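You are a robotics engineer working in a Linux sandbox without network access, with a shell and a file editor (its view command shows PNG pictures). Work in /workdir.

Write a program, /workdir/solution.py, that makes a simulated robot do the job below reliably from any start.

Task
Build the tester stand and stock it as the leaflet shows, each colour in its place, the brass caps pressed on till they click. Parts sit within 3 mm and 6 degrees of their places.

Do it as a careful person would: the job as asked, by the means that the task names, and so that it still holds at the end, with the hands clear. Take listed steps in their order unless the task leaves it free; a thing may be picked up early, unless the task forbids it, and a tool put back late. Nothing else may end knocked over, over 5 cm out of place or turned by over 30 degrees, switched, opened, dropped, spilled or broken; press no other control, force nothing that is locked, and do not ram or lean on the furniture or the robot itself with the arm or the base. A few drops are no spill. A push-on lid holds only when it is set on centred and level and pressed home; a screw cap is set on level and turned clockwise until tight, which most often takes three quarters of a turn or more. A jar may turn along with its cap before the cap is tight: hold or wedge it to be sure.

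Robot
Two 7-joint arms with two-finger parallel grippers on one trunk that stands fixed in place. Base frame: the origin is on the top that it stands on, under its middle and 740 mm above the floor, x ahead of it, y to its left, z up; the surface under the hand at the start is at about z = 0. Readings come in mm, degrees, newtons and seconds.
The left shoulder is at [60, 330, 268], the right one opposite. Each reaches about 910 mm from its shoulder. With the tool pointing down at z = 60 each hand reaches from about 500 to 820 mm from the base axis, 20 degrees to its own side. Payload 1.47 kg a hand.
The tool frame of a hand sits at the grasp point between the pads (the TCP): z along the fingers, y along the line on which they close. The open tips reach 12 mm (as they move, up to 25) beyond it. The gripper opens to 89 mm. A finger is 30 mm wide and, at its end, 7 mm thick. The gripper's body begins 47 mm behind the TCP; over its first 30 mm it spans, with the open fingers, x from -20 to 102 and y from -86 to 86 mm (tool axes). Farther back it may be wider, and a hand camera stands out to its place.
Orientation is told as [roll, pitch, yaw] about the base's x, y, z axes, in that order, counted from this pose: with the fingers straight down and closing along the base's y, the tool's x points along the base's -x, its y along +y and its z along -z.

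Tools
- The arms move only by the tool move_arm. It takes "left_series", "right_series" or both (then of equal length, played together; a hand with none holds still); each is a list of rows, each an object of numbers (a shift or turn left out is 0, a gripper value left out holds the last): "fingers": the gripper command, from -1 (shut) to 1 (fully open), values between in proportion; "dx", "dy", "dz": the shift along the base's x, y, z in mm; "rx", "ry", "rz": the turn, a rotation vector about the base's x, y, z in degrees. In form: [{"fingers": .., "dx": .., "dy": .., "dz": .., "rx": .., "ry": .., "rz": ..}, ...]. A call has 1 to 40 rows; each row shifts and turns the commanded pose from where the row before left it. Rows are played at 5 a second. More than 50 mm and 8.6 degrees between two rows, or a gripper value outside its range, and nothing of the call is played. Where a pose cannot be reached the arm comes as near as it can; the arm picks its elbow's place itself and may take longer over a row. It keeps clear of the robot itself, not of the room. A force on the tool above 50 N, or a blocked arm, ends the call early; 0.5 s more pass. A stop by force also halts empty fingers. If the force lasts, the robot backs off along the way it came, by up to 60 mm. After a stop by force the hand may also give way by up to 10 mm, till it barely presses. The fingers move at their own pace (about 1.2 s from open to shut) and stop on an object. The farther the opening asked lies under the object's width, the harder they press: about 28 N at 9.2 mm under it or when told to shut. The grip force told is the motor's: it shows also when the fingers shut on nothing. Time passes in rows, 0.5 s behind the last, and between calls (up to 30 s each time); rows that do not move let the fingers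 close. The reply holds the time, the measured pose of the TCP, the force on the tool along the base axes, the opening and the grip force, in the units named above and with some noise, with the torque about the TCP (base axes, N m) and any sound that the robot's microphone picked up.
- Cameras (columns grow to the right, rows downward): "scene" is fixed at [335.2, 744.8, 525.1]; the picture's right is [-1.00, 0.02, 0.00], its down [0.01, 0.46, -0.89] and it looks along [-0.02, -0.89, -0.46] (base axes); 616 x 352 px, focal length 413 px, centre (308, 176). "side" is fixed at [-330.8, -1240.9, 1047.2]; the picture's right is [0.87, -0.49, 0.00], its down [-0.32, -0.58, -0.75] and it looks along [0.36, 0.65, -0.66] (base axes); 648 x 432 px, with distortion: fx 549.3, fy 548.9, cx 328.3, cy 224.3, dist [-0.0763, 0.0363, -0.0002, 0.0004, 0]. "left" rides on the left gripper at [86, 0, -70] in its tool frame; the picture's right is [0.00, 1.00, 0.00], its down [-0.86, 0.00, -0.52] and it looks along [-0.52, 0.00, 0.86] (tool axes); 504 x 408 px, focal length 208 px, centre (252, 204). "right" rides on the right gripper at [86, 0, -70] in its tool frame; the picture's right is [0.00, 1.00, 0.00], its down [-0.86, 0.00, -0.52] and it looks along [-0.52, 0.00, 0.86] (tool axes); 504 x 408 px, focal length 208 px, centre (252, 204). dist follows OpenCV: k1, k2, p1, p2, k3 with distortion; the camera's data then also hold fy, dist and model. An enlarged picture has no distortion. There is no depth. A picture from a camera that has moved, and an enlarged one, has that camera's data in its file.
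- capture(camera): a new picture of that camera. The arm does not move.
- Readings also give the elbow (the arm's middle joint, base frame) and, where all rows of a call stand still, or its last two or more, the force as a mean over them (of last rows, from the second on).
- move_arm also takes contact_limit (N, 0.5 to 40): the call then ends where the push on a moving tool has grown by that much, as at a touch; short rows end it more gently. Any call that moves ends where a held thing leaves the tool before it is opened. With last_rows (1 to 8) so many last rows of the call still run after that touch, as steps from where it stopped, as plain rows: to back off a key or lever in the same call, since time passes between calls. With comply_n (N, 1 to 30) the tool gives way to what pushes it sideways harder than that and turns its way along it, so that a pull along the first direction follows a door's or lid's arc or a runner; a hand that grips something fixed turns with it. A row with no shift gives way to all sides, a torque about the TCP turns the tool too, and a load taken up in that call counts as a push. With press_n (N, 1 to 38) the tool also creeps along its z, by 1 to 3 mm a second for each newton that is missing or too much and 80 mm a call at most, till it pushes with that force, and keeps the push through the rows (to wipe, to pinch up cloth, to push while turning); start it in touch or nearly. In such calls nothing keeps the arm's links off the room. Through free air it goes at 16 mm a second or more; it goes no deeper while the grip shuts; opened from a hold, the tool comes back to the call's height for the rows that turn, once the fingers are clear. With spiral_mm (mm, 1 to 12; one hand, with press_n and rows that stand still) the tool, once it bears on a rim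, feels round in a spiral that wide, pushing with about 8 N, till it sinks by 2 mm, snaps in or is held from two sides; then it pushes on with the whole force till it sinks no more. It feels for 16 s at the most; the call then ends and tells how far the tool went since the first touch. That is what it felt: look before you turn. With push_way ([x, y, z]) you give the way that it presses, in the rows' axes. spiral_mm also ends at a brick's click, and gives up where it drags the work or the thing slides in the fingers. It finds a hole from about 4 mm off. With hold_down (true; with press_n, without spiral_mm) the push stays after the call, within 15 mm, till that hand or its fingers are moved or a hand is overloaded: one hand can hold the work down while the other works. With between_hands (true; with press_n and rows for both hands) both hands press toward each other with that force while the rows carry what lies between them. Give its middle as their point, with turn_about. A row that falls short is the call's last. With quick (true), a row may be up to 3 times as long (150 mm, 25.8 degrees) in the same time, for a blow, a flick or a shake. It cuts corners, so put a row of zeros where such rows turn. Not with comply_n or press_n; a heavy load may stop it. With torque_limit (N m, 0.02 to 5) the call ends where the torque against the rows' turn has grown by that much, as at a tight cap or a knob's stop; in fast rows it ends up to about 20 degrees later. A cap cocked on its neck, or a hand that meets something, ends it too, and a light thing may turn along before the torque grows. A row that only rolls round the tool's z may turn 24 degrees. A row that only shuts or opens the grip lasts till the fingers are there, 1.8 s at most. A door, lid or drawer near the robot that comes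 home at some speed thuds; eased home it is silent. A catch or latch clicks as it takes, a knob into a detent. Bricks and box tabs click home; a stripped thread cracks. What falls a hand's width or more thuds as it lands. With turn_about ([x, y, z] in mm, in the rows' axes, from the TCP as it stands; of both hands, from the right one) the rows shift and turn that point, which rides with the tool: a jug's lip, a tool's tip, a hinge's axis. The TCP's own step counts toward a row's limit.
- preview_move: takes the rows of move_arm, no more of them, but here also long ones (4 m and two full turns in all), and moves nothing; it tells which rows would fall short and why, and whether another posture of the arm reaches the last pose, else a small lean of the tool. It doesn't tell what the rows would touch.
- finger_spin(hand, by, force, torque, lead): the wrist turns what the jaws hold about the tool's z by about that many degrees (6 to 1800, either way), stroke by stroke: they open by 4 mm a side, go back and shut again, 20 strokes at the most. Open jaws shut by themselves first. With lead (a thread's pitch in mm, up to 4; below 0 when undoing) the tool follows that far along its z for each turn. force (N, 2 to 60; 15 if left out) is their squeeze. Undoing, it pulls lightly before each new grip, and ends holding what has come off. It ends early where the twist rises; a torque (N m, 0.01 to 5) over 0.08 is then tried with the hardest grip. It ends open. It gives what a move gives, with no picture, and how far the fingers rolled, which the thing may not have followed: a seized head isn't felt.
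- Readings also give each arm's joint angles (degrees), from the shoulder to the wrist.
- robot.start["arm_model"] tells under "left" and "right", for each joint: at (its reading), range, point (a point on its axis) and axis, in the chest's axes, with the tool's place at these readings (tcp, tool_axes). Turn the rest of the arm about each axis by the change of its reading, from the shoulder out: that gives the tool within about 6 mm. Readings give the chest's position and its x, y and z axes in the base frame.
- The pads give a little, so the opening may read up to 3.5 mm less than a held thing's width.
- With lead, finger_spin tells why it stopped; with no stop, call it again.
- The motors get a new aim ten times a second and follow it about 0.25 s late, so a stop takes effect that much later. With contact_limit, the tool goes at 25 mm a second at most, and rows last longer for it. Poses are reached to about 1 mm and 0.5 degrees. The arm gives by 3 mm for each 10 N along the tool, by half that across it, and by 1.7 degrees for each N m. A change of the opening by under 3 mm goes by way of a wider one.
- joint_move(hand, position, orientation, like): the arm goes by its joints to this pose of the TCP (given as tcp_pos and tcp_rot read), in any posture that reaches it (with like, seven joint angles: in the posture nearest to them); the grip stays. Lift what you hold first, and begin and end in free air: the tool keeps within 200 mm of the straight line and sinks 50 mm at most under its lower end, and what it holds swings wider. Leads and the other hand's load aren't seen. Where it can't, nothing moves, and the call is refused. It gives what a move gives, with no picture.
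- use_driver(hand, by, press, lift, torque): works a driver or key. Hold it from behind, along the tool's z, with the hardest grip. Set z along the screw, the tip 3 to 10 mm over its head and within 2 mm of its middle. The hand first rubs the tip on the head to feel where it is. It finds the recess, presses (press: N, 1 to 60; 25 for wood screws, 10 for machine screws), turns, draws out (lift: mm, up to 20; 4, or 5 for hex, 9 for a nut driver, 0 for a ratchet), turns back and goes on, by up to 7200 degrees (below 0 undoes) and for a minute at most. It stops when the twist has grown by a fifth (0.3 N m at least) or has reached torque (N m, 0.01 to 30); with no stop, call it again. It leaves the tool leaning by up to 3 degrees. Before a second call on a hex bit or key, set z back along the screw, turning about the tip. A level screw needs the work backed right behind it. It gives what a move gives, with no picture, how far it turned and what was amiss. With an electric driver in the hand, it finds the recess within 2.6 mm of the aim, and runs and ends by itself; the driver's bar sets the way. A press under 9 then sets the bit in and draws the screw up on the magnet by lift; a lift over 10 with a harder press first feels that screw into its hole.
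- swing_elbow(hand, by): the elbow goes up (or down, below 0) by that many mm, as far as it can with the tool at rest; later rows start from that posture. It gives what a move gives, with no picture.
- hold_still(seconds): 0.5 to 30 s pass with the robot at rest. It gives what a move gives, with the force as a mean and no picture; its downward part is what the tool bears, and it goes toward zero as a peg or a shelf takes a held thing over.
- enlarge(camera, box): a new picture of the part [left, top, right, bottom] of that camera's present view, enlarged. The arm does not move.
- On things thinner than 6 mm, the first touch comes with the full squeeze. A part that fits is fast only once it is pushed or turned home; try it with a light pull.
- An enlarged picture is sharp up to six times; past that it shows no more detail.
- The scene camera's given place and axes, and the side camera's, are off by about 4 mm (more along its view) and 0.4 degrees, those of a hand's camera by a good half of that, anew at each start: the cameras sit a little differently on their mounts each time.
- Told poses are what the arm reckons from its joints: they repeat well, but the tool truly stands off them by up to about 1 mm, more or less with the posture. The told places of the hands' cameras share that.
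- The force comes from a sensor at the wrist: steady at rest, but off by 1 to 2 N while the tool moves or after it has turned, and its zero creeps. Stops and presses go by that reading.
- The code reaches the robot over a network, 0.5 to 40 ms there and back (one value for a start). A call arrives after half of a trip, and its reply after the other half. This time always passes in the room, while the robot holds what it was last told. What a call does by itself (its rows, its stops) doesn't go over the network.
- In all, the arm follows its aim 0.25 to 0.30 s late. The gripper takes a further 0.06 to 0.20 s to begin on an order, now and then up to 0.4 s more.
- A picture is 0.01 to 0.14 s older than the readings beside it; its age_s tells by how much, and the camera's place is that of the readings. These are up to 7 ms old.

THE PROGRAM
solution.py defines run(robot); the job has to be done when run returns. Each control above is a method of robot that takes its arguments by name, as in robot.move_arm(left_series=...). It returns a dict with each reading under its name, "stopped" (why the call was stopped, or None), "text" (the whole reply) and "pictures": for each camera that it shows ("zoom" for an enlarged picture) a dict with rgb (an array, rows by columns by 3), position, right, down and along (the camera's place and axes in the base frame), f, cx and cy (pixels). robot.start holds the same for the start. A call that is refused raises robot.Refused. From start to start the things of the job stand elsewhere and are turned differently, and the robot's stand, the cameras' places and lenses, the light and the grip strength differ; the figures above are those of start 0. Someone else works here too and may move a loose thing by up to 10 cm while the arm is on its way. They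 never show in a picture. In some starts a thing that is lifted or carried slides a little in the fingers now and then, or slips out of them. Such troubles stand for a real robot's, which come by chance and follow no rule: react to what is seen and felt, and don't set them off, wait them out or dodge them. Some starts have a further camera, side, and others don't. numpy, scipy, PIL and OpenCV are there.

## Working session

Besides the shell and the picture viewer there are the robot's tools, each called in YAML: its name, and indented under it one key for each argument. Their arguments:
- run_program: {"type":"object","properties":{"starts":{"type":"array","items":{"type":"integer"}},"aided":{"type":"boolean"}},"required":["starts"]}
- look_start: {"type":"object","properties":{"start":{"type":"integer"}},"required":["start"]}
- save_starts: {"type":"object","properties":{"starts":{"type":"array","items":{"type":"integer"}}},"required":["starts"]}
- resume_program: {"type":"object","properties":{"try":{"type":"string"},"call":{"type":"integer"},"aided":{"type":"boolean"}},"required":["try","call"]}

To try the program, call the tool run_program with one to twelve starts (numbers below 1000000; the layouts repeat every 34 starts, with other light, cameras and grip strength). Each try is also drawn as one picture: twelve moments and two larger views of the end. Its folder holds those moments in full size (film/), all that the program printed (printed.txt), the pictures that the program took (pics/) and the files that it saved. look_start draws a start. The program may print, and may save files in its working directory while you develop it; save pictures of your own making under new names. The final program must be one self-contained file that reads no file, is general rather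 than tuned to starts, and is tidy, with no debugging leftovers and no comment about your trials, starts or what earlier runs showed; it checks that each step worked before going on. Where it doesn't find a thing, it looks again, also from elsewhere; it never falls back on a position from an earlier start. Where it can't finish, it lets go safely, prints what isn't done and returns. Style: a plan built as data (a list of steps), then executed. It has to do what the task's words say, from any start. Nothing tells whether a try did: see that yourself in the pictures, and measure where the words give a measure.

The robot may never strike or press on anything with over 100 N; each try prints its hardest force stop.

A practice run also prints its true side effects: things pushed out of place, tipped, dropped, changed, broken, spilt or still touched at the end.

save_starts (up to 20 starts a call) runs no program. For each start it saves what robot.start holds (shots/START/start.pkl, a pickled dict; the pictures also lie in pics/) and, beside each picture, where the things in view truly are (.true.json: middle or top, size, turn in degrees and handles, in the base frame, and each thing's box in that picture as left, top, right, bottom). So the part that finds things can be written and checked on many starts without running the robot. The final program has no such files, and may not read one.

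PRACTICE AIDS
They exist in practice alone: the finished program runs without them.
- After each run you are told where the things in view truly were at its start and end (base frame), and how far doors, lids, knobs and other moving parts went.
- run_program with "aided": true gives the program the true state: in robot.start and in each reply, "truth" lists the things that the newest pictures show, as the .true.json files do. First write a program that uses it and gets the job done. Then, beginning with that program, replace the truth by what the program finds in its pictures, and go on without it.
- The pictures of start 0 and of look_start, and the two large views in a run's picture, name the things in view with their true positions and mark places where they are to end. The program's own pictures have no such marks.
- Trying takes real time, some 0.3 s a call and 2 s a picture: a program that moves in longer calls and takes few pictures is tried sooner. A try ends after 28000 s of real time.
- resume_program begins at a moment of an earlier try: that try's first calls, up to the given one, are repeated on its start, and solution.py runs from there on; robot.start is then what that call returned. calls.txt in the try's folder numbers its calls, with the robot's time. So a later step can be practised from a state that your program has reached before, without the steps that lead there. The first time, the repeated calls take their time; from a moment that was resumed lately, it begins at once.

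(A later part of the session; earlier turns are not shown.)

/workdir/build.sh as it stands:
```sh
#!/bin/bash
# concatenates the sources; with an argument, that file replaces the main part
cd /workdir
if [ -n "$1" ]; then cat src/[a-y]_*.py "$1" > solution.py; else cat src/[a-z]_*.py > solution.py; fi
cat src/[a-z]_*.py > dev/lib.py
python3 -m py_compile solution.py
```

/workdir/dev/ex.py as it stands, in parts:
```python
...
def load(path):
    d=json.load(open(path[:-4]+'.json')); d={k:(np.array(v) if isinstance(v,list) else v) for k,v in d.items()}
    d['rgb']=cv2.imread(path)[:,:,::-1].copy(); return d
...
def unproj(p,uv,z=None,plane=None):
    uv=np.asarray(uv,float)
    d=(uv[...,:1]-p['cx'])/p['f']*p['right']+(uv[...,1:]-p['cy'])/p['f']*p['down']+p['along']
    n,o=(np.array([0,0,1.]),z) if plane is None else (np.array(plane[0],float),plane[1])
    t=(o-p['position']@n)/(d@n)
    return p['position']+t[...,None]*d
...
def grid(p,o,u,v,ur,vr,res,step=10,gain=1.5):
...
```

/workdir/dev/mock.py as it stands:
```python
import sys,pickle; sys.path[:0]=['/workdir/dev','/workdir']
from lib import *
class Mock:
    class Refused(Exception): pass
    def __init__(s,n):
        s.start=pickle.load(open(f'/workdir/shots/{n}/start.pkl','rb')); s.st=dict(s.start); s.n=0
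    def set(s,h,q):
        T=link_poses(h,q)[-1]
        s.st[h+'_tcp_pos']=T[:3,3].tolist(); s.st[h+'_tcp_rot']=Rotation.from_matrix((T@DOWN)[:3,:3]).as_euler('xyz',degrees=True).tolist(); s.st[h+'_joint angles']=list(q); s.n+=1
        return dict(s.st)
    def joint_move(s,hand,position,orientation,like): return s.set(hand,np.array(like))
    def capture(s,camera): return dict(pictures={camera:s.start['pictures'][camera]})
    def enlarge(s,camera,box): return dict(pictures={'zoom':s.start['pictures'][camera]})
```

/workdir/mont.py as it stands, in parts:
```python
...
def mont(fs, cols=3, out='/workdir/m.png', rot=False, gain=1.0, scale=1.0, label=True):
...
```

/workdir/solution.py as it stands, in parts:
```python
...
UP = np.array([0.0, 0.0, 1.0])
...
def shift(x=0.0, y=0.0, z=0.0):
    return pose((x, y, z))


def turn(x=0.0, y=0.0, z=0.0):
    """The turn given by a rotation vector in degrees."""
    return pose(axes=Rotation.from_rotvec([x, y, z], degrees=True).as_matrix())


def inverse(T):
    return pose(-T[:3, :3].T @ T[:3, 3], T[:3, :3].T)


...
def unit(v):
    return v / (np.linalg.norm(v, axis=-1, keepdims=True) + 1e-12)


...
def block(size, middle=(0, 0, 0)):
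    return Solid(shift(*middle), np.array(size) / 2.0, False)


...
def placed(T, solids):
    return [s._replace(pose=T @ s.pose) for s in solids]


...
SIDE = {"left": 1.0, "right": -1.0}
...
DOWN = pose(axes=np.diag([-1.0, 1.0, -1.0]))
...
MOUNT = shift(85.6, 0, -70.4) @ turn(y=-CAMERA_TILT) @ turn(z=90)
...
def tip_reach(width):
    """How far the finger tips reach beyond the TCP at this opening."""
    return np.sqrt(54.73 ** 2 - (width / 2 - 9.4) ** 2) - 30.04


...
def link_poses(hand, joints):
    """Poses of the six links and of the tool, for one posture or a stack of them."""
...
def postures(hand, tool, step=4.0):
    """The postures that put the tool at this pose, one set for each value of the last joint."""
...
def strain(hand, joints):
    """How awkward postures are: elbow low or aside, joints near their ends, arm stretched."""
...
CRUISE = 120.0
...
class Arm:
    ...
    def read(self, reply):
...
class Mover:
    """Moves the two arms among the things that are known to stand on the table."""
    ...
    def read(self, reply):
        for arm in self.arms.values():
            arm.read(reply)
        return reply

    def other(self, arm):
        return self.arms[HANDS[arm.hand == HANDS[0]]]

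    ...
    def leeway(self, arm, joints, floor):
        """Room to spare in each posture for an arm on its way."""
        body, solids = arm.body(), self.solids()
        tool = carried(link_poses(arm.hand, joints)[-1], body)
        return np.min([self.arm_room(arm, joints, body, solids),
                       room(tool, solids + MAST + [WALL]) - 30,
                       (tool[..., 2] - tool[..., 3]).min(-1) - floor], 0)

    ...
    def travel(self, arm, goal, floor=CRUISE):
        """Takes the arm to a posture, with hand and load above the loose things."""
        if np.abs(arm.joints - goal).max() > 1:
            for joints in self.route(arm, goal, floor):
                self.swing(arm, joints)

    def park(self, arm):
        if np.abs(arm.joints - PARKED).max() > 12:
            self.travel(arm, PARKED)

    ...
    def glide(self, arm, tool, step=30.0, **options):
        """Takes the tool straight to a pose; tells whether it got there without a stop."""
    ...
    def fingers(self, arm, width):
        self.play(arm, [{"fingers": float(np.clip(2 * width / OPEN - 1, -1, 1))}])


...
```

View /workdir/m.png

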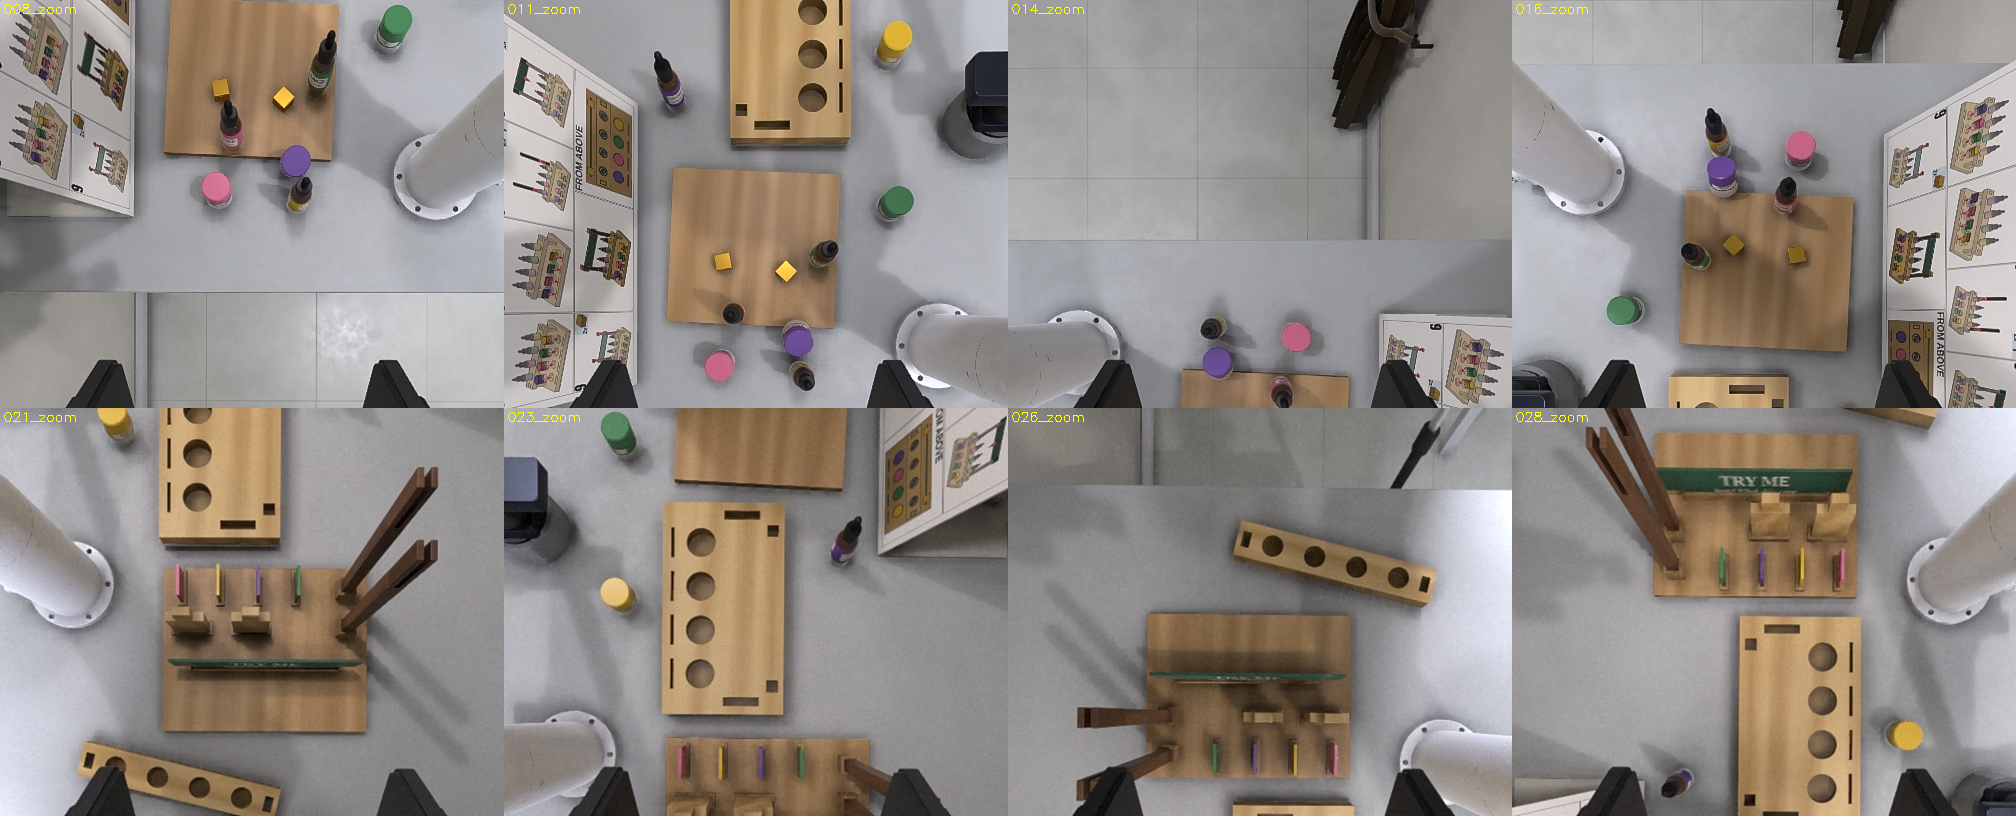

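```bash
cd /workdir; python3 - <<'E'
import sys; sys.path[:0]=['dev']
from ex import *
p=load('runs/013_start13/pics/011_zoom.png'); print(unproj(p,[[219,261],[210,254],[227,252],[282,271]],23))
p=load('runs/013_start13/pics/016_zoom.png'); print(unproj(p,[[284,255]],23))
E
cat > dev/model_main.py <<'E'
def cam_look(eye,target,up):
    z=unit(np.array(target,float)-eye); x=unit(np.cross(z,up)); y=np.cross(z,x)
    return pose(eye,np.array([x,y,z]).T)@inverse(MOUNT)
def run(robot):
    LOG=open('log.txt','w',1)
    m=Mover(robot)
    class Th:
        pose=np.eye(4)
        def solids(s): return placed(shift(460,-370,0),[block((30,90,470))])+[block((250,450,480),(680,230,0))]
    m.things=[Th()]
    def go(hand,T,floor=CRUISE):
        arm=m.arms[hand]; Q=postures(hand,T); c=strain(hand,Q)+np.abs(Q-arm.joints).max(1)/200+np.maximum(-m.leeway(arm,Q,floor),0)
        print(hand,T[:3,3].round(),c.min(),file=LOG); m.travel(arm,Q[np.argmin(c)],floor); m.glide(arm,T)
    def zoom(hand,k,u=252,v=150):
        robot.enlarge(camera=hand,box=[u-252/k,v-204/k,u+252/k,v+204/k])
    for a in m.arms.values(): m.park(a)
    def show(hand,xy,ztip,yaw,w,mid,k,yaws,lift=130):
        arm=m.arms[hand]; o=m.other(arm); s=SIDE[hand]
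        G=shift(*xy,ztip+tip_reach(w))@turn(z=yaw)@DOWN
        go(hand,shift(z=lift)@G); m.fingers(arm,w+12); m.glide(arm,shift(z=40)@G); m.glide(arm,G,contact_limit=5); m.fingers(arm,0)
        print('width',arm.width,arm.squeeze,file=LOG)
        m.glide(arm,shift(z=35)@G,15); m.glide(arm,shift(z=lift)@G)
        c=np.array([330,s*110.,260]); drop=G[2,3]-mid
        go(hand,shift(*c)@shift(z=drop)@turn(z=yaws[0])@DOWN)
        e=c-[0,s*230,0]; V=cam_look(e,c,-UP)
        V=pose(e)@turn(x=s*-14.6)@pose(-e)@V if False else V
        go(o.hand,V)
        for y in yaws:
            go(hand,shift(*c)@shift(z=drop)@turn(z=y)@DOWN); zoom(o.hand,k,v=204)
            if k<3: zoom(o.hand,5,v=204-90); zoom(o.hand,5,u=252-95,v=204)
        go(hand,shift(*c)@turn(x=-s*50)@shift(z=drop)@turn(z=yaws[-1])@DOWN); zoom(o.hand,k,v=204)
        m.park(o)
        go(hand,shift(z=lift)@G); m.glide(arm,shift(z=20)@G); m.glide(arm,G,contact_limit=5); m.fingers(arm,w+12); m.glide(arm,shift(z=lift)@G)
    for args in [('left',(375,206),13,5,24,16,6,(0,90)),('left',(448,-35),40,0,30,48,3.6,(0,)),('left',(131,125),26,0,40,20,6,(0,)),
                 ('right',(325,-395),55,0,12,49,4,(0,90)),('right',(335,-337),28,90,4,26,6,(0,)),('right',(345,-450),40,0,4,35,1.7,(0,)),('right',(460,-340),200,90,16,120,1.7,(0,90),150)]:
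        try: show(*args)
        except Setback as e: print(args,e); break
E
./build.sh dev/model_main.py; cd /tmp/w;  python3 - <<'E'
import sys; sys.path[:0]=['/workdir/dev']
import mock
from mock import *
def move_arm(s,left_series=None,right_series=None,**k):
    h='left' if left_series else 'right'; q=np.array(s.st[h+'_joint angles']); T=link_poses(h,q)[-1]
    for r in left_series or right_series:
        T=pose(T[:3,3]+[r.get(k,0) for k in('dx','dy','dz')],turn(*[r.get(k,0) for k in('rx','ry','rz')])[:3,:3]@T[:3,:3])
        if 'fingers' in r: s.st[h+'_width']=(r['fingers']+1)*44.4
    Q=postures(h,T,1); return s.set(h,Q[np.argmin(((Q-q)**2).sum(1))])
Mock.move_arm=move_arm
import solution
solution.run(Mock(13)); print(open('log.txt').read())
E
```

```text
[[377.32767677 204.84479603  23.        ]
 [390.19404374 194.77658967  23.        ]
 [365.8267113  191.99126365  23.        ]
 [287.13383142 219.45162369  23.        ]]
[[375.89886902 204.6936752   23.        ]]
left [375. 206. 168.] 0.8599325788391103
width 0.0 0.0
left [330. 110. 282.] 0.22035675062283352
right [330. -16. 297.] 0.8688119466337247
left [330. 110. 282.] 0.12074721522768314
left [330. 110. 282.] 0.5600100232177689
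left [330. 127. 274.] 0.5660573180571812
left [375. 206. 168.] 0.3716947399752776
left [448. -35. 194.] 0.3154568487396865
width 0.0 0.0
left [330. 110. 276.] 0.3148939388675553
right [330. -16. 297.] 0.8688119466337247
left [330. 110. 276.] 0.12059901106094043
left [330. 123. 271.] 1.8422434826478424
left [448. -35. 194.] 1.6013267508058013
left [131. 125. 180.] 0.6422933817465597
width 0.0 0.0
left [330. 110. 290.] 0.29431491136834753
right [330. -16. 297.] 0.8688119466337247
left [330. 110. 290.] 0.1209537480611143
left [330. 133. 279.] 1.83475702471398
left [131. 125. 180.] 1.6649413796349353
right [ 325. -395.  210.] 1.1414345114568953
width 0.0 0.0
right [ 330. -110.  291.] 1.640976056621014
left [330.  16. 297.] 1.3552003122272742
right [ 330. -110.  291.] 0.12097605662101409
right [ 330. -110.  291.] 1.4602459090347544
right [ 330. -133.  280.] 0.5638864566265713
right [ 325. -395.  210.] 0.7614345114568954
right [ 335. -337.  182.] 0.4098167965678486
width 0.0 0.0
right [ 330. -110.  286.] 1.260867662032543
left [330.  16. 297.] 0.8688119466337291
right [ 330. -110.  286.] 0.12086766203254298
right [ 330. -130.  277.] 1.8348142080296541
right [ 335. -337.  182.] 0.4098167965678486
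right [ 345. -450.  194.] 0.4288598673186448
width 0.0 0.0
right [ 330. -110.  289.] 1.600942442685041
left [330.  16. 297.] 0.8688119466337291
right [ 330. -110.  289.] 0.12094244268504106
right [ 330. -132.  279.] 1.8346674541757042
right [ 345. -450.  194.] 0.35359135036809236
right [ 460. -340.  375.] 0.3695667456440896
width 0.0 0.0
right [ 330. -110.  365.] 1.2617217678666484
left [330.  16. 297.] 0.8688119466337291
right [ 330. -110.  365.] 0.12172176786664857
right [ 330. -110.  365.] 1.4596570420131343
right [ 330. -190.  327.] 0.4304744870358592
right [ 460. -340.  375.] 0.2697675808217226
```

run_program:
  starts: [47]

```text
start 47: the program ran to its end; ended at 308 s after 191 calls; force stops 1, the hardest at 56 N; side effects: none; picture: runs/014_start47/film.png
truly, at the start (base frame, mm): tester stand base middle [280.0, -120.0, 13.0], turned -90.0 degrees; shelf cheek middle [240.0, -395.0, 49.0], turned -90.0 degrees; forked post middle [460.0, -395.0, 120.0], turned -90.0 degrees; shelf cheek middle [325.0, -395.0, 49.0], turned -90.0 degrees; forked post middle [460.0, -340.0, 120.0], turned -90.0 degrees; bottle shelf middle [222.0, -618.0, 10.0], turned 167.0 degrees; header sign middle [345.0, -450.0, 35.0], turned 0.0 degrees; purple serum tester middle [448.0, -35.0, 48.0], turned -140.0 degrees; purple cream tester middle [271.0, 315.0, 25.0], turned -169.0 degrees; purple name plate middle [335.0, -337.0, 26.0], turned -90.0 degrees; pink serum tester middle [360.0, 281.0, 57.0], turned -26.0 degrees; pink cream tester middle [381.0, 355.0, 20.0], turned -22.0 degrees; pink name plate middle [225.0, -337.0, 26.0], turned -90.0 degrees; green serum tester middle [237.0, 199.0, 57.0], turned -26.0 degrees; green cream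 tester middle [131.0, 125.0, 20.0], turned 148.0 degrees; green name plate middle [390.0, -337.0, 26.0], turned -90.0 degrees
truly, at the end (base frame, mm): tester stand base middle [280.0, -120.0, 13.0], turned -90.0 degrees; shelf cheek middle [145.0, -530.0, 49.0], turned -87.0 degrees; forked post middle [366.0, -528.0, 120.0], turned -87.0 degrees; shelf cheek middle [232.0, -567.0, 27.0], turned -87.0 degrees; forked post middle [363.0, -473.0, 120.0], turned -87.0 degrees; bottle shelf middle [212.0, -711.0, 10.0], turned -177.0 degrees; header sign middle [334.0, -381.0, 2.0], turned 0.0 degrees; purple serum tester middle [449.0, -34.0, 48.0], turned -140.0 degrees; purple cream tester middle [271.0, 315.0, 25.0], turned -169.0 degrees; purple name plate middle [235.0, -476.0, 26.0], turned -87.0 degrees; pink serum tester middle [360.0, 281.0, 57.0], turned -25.0 degrees; pink cream tester middle [381.0, 355.0, 20.0], turned -22.0 degrees; pink name plate middle [130.0, -481.0, 26.0], turned -87.0 degrees; green serum tester middle [237.0, 199.0, 57.0], turned -26.0 degrees; green cream tester middle [130.0, 125.0, 20.0], turned 148.0 degrees; green name plate middle [290.0, -473.0, 26.0], turned -87.0 degrees
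```

```bash
cd /workdir; grep width runs/014_start47/log.txt; python3 mont.py -c 5 -r -s 0.8 -g 1.2 runs/014_start47/pics/*zoom.png
```

```text
width 23.2 25.4
width 30.0 25.9
width 39.6 25.4
width 12.0 26.2
width 4.0 23.6
width 4.0 23.8
width 0.0 21.3
```

View /workdir/m.png

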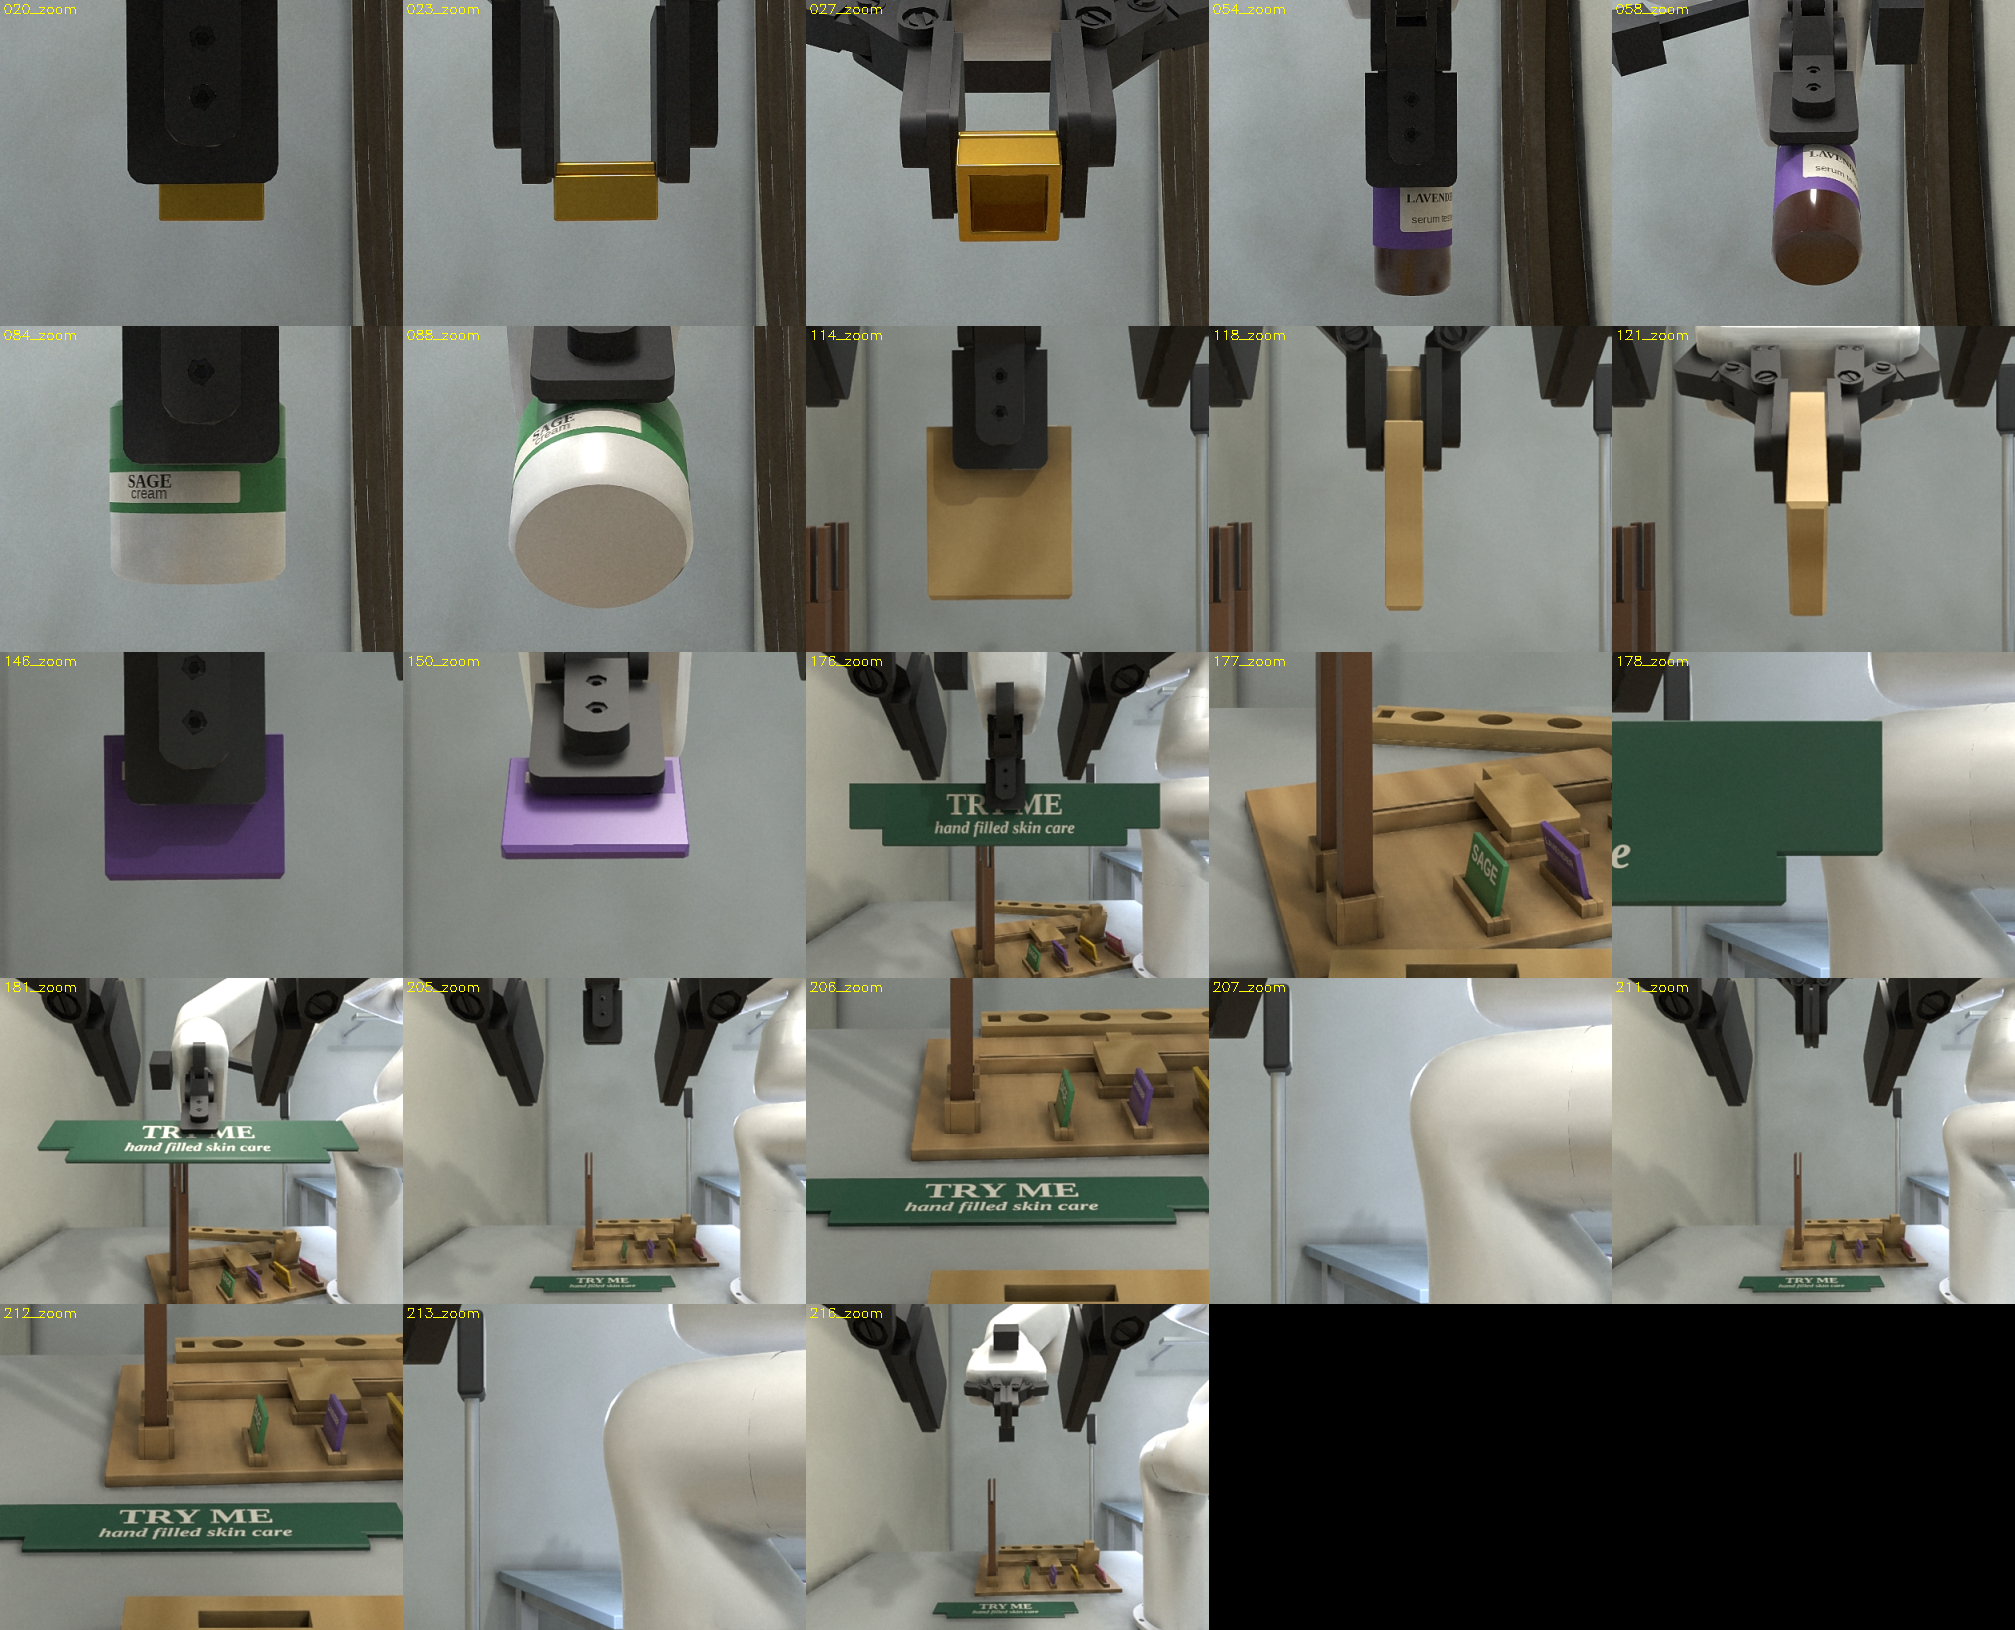

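```bash
cd /workdir; python3 - <<'E'
import sys; sys.path[:0]=['dev']
from ex import *
from mont import mont
d='runs/014_start47/pics/'
def g(n,y,xr,zr,res,step=5):
    p=load(d+n+'_zoom.png'); return grid(p,[330,y,260],[1,0,0],[0,0,-1],xr,zr,res,step,1.3)
ims=[g('023',110-11.6,(-25,25),(-20,15),0.08,2),g('054',110,(-25,25),(-5,60),0.1),g('084',110,(-30,30),(-25,30),0.1),g('114',-110+6,(-35,35),(-25,45),0.11),g('146',-110+2,(-30,30),(-25,25),0.1),g('178',-110+2,(60,140),(-35,35),0.13)]
mont(ims,3)
E
```

```text
(no output)
```

View /workdir/m.png

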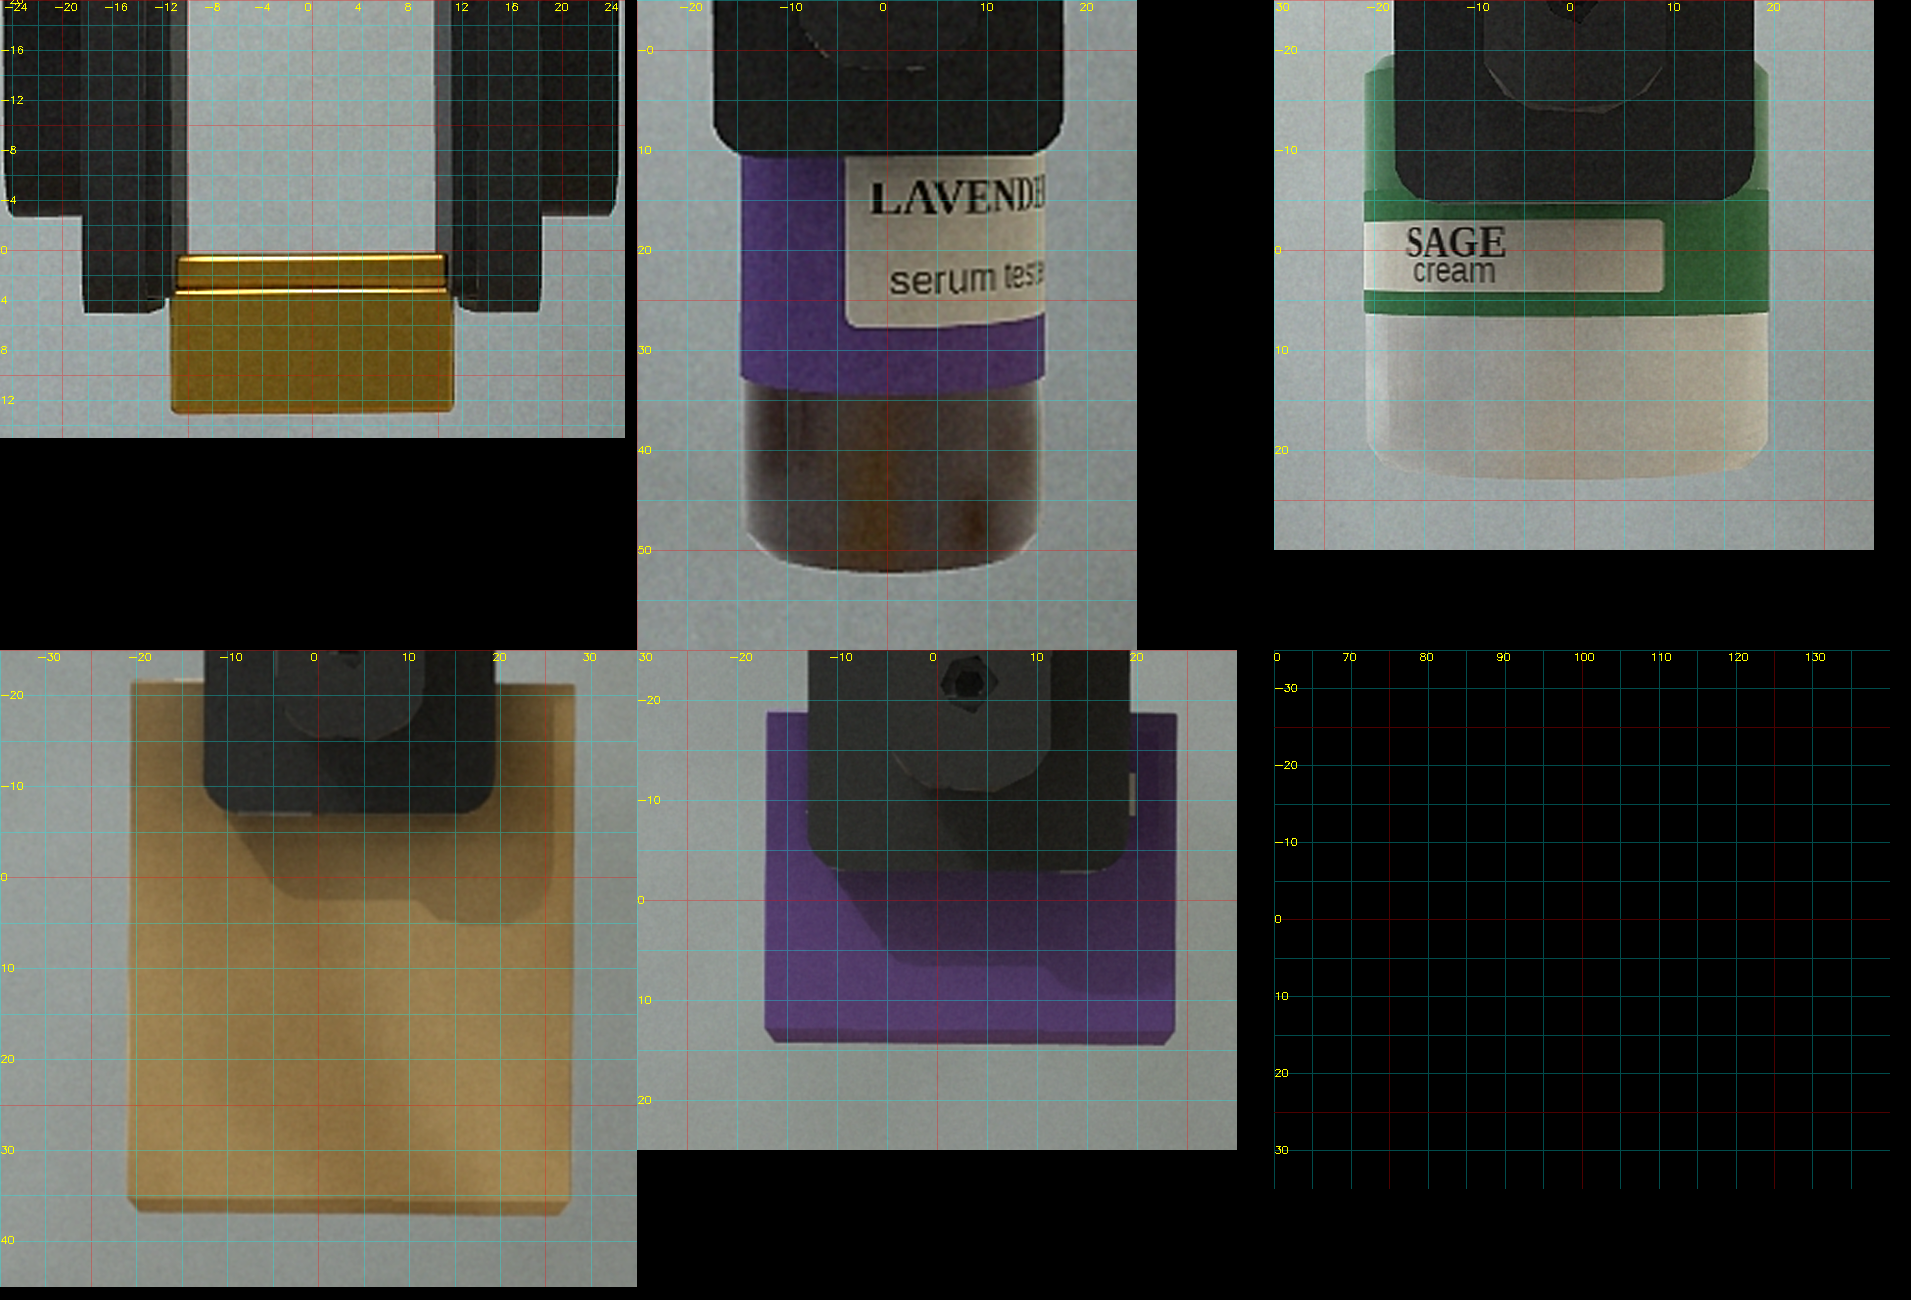

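```bash
cd /workdir; python3 - <<'E'
import sys; sys.path[:0]=['dev']
from ex import *
from mont import mont
d='runs/014_start47/pics/'
def g(n,y,xr,zr,res,step=5):
    p=load(d+n+'_zoom.png'); return grid(p,[330,y,260],[1,0,0],[0,0,-1],xr,zr,res,step,1.3)
ims=[g('178',-110+2,(-140,-70),(-35,35),0.12),g('176',-110+2,(-140,140),(-35,35),0.45,10)]
p=load('runs/008_start1/pics/032_zoom.png'); c=np.array([117,65,0.]); v=c-p['position']; print(v); v[2]=0; v/=np.linalg.norm(v)
ims.append(grid(p,c,np.cross(v,[0,0,1]),[0,0,-1],(-25,25),(-115,0),0.2,5,1.2))
p=load('runs/013_start13/pics/011_zoom.png'); ims.append(grid(p,[0,0,9],[1,0,0],[0,-1,0],(180,500),(-330,-30),0.55,10,1.3))
p=load('runs/013_start13/pics/021_zoom.png'); ims.append(grid(p,[0,0,9],[1,0,0],[0,-1,0],(180,520),(290,590),0.55,10,1.3))
p=load('runs/008_start1/pics/027_zoom.png'); ims.append(grid(p,[0,-495,17],[1,0,0],[0,-1,0],(190,510),(-100,100),0.5,10,1.3))
mont(ims,3)
E
```

```text
[  56.6  -54.1 -212. ]
```

View /workdir/m.png

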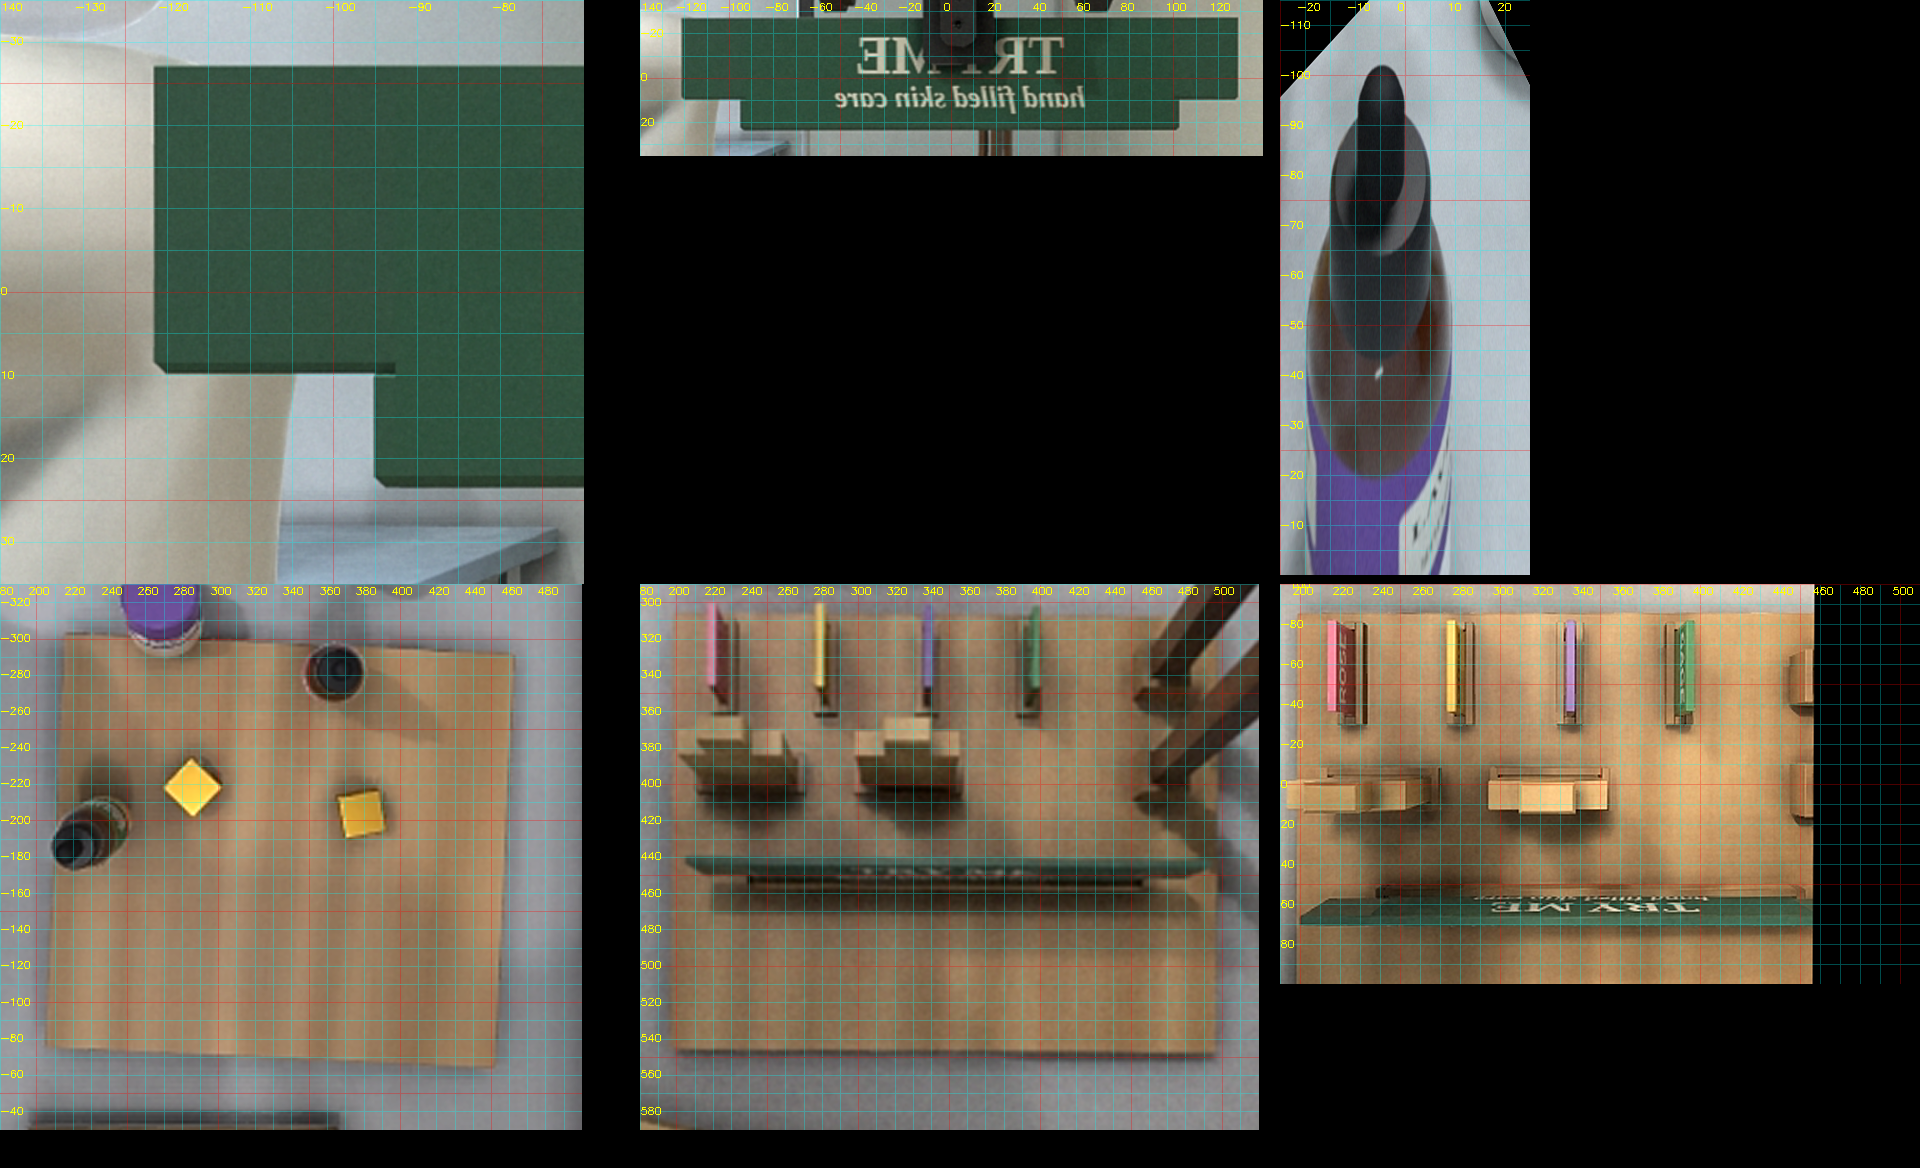

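```bash
cd /workdir; python3 - <<'E'
import sys; sys.path[:0]=['dev']
from ex import *
from mont import mont
def tri(obs):
    A=0;b=0
    for p,uv in obs:
        r=unproj(p,np.array(uv,float),0)-p['position']; r/=np.linalg.norm(r); M=np.eye(3)-np.outer(r,r); A=A+M; b=b+M@p['position']
    return np.linalg.solve(A,b).round(1)
L=lambda n:load(f'runs/013_start13/pics/{n}_zoom.png')
a,b,c,d=L('008'),L('011'),L('016'),L('023')
print(tri([(a,(134,216)),(c,(373,134))]),tri([(b,(133,103)),(d,(374,148))]),unproj(b,[133,103],0),unproj(a,[134,216],0))
o=unproj(b,[133,103],2); e=unproj(a,[134,216],2); u=(o-e)/np.linalg.norm(o-e); n=np.cross([0,0,1],u); print(u,n,np.linalg.norm(o-e))
ims=[]
s=load('shots/13/pics/000_scene.png')
for t in (50,):
  w=n*np.cos(np.radians(t))+np.array([0,0,np.sin(np.radians(t))])
  for p in (a,b,c,s): ims.append(grid(p,(o+e)/2,u,-w,(-230,230),(-330,20),0.55,20,1.2))
mont(ims,2)
E
```

```text
[508.1 386.8   7.8] [509.2 -34.6   4.1] [508.65209694 -36.82979759   0.        ] [509.79987403 384.74790519   0.        ]
[-0.00272401 -0.99999629  0.        ] [ 0.99999629 -0.00272401  0.        ] 420.8493143636227
```

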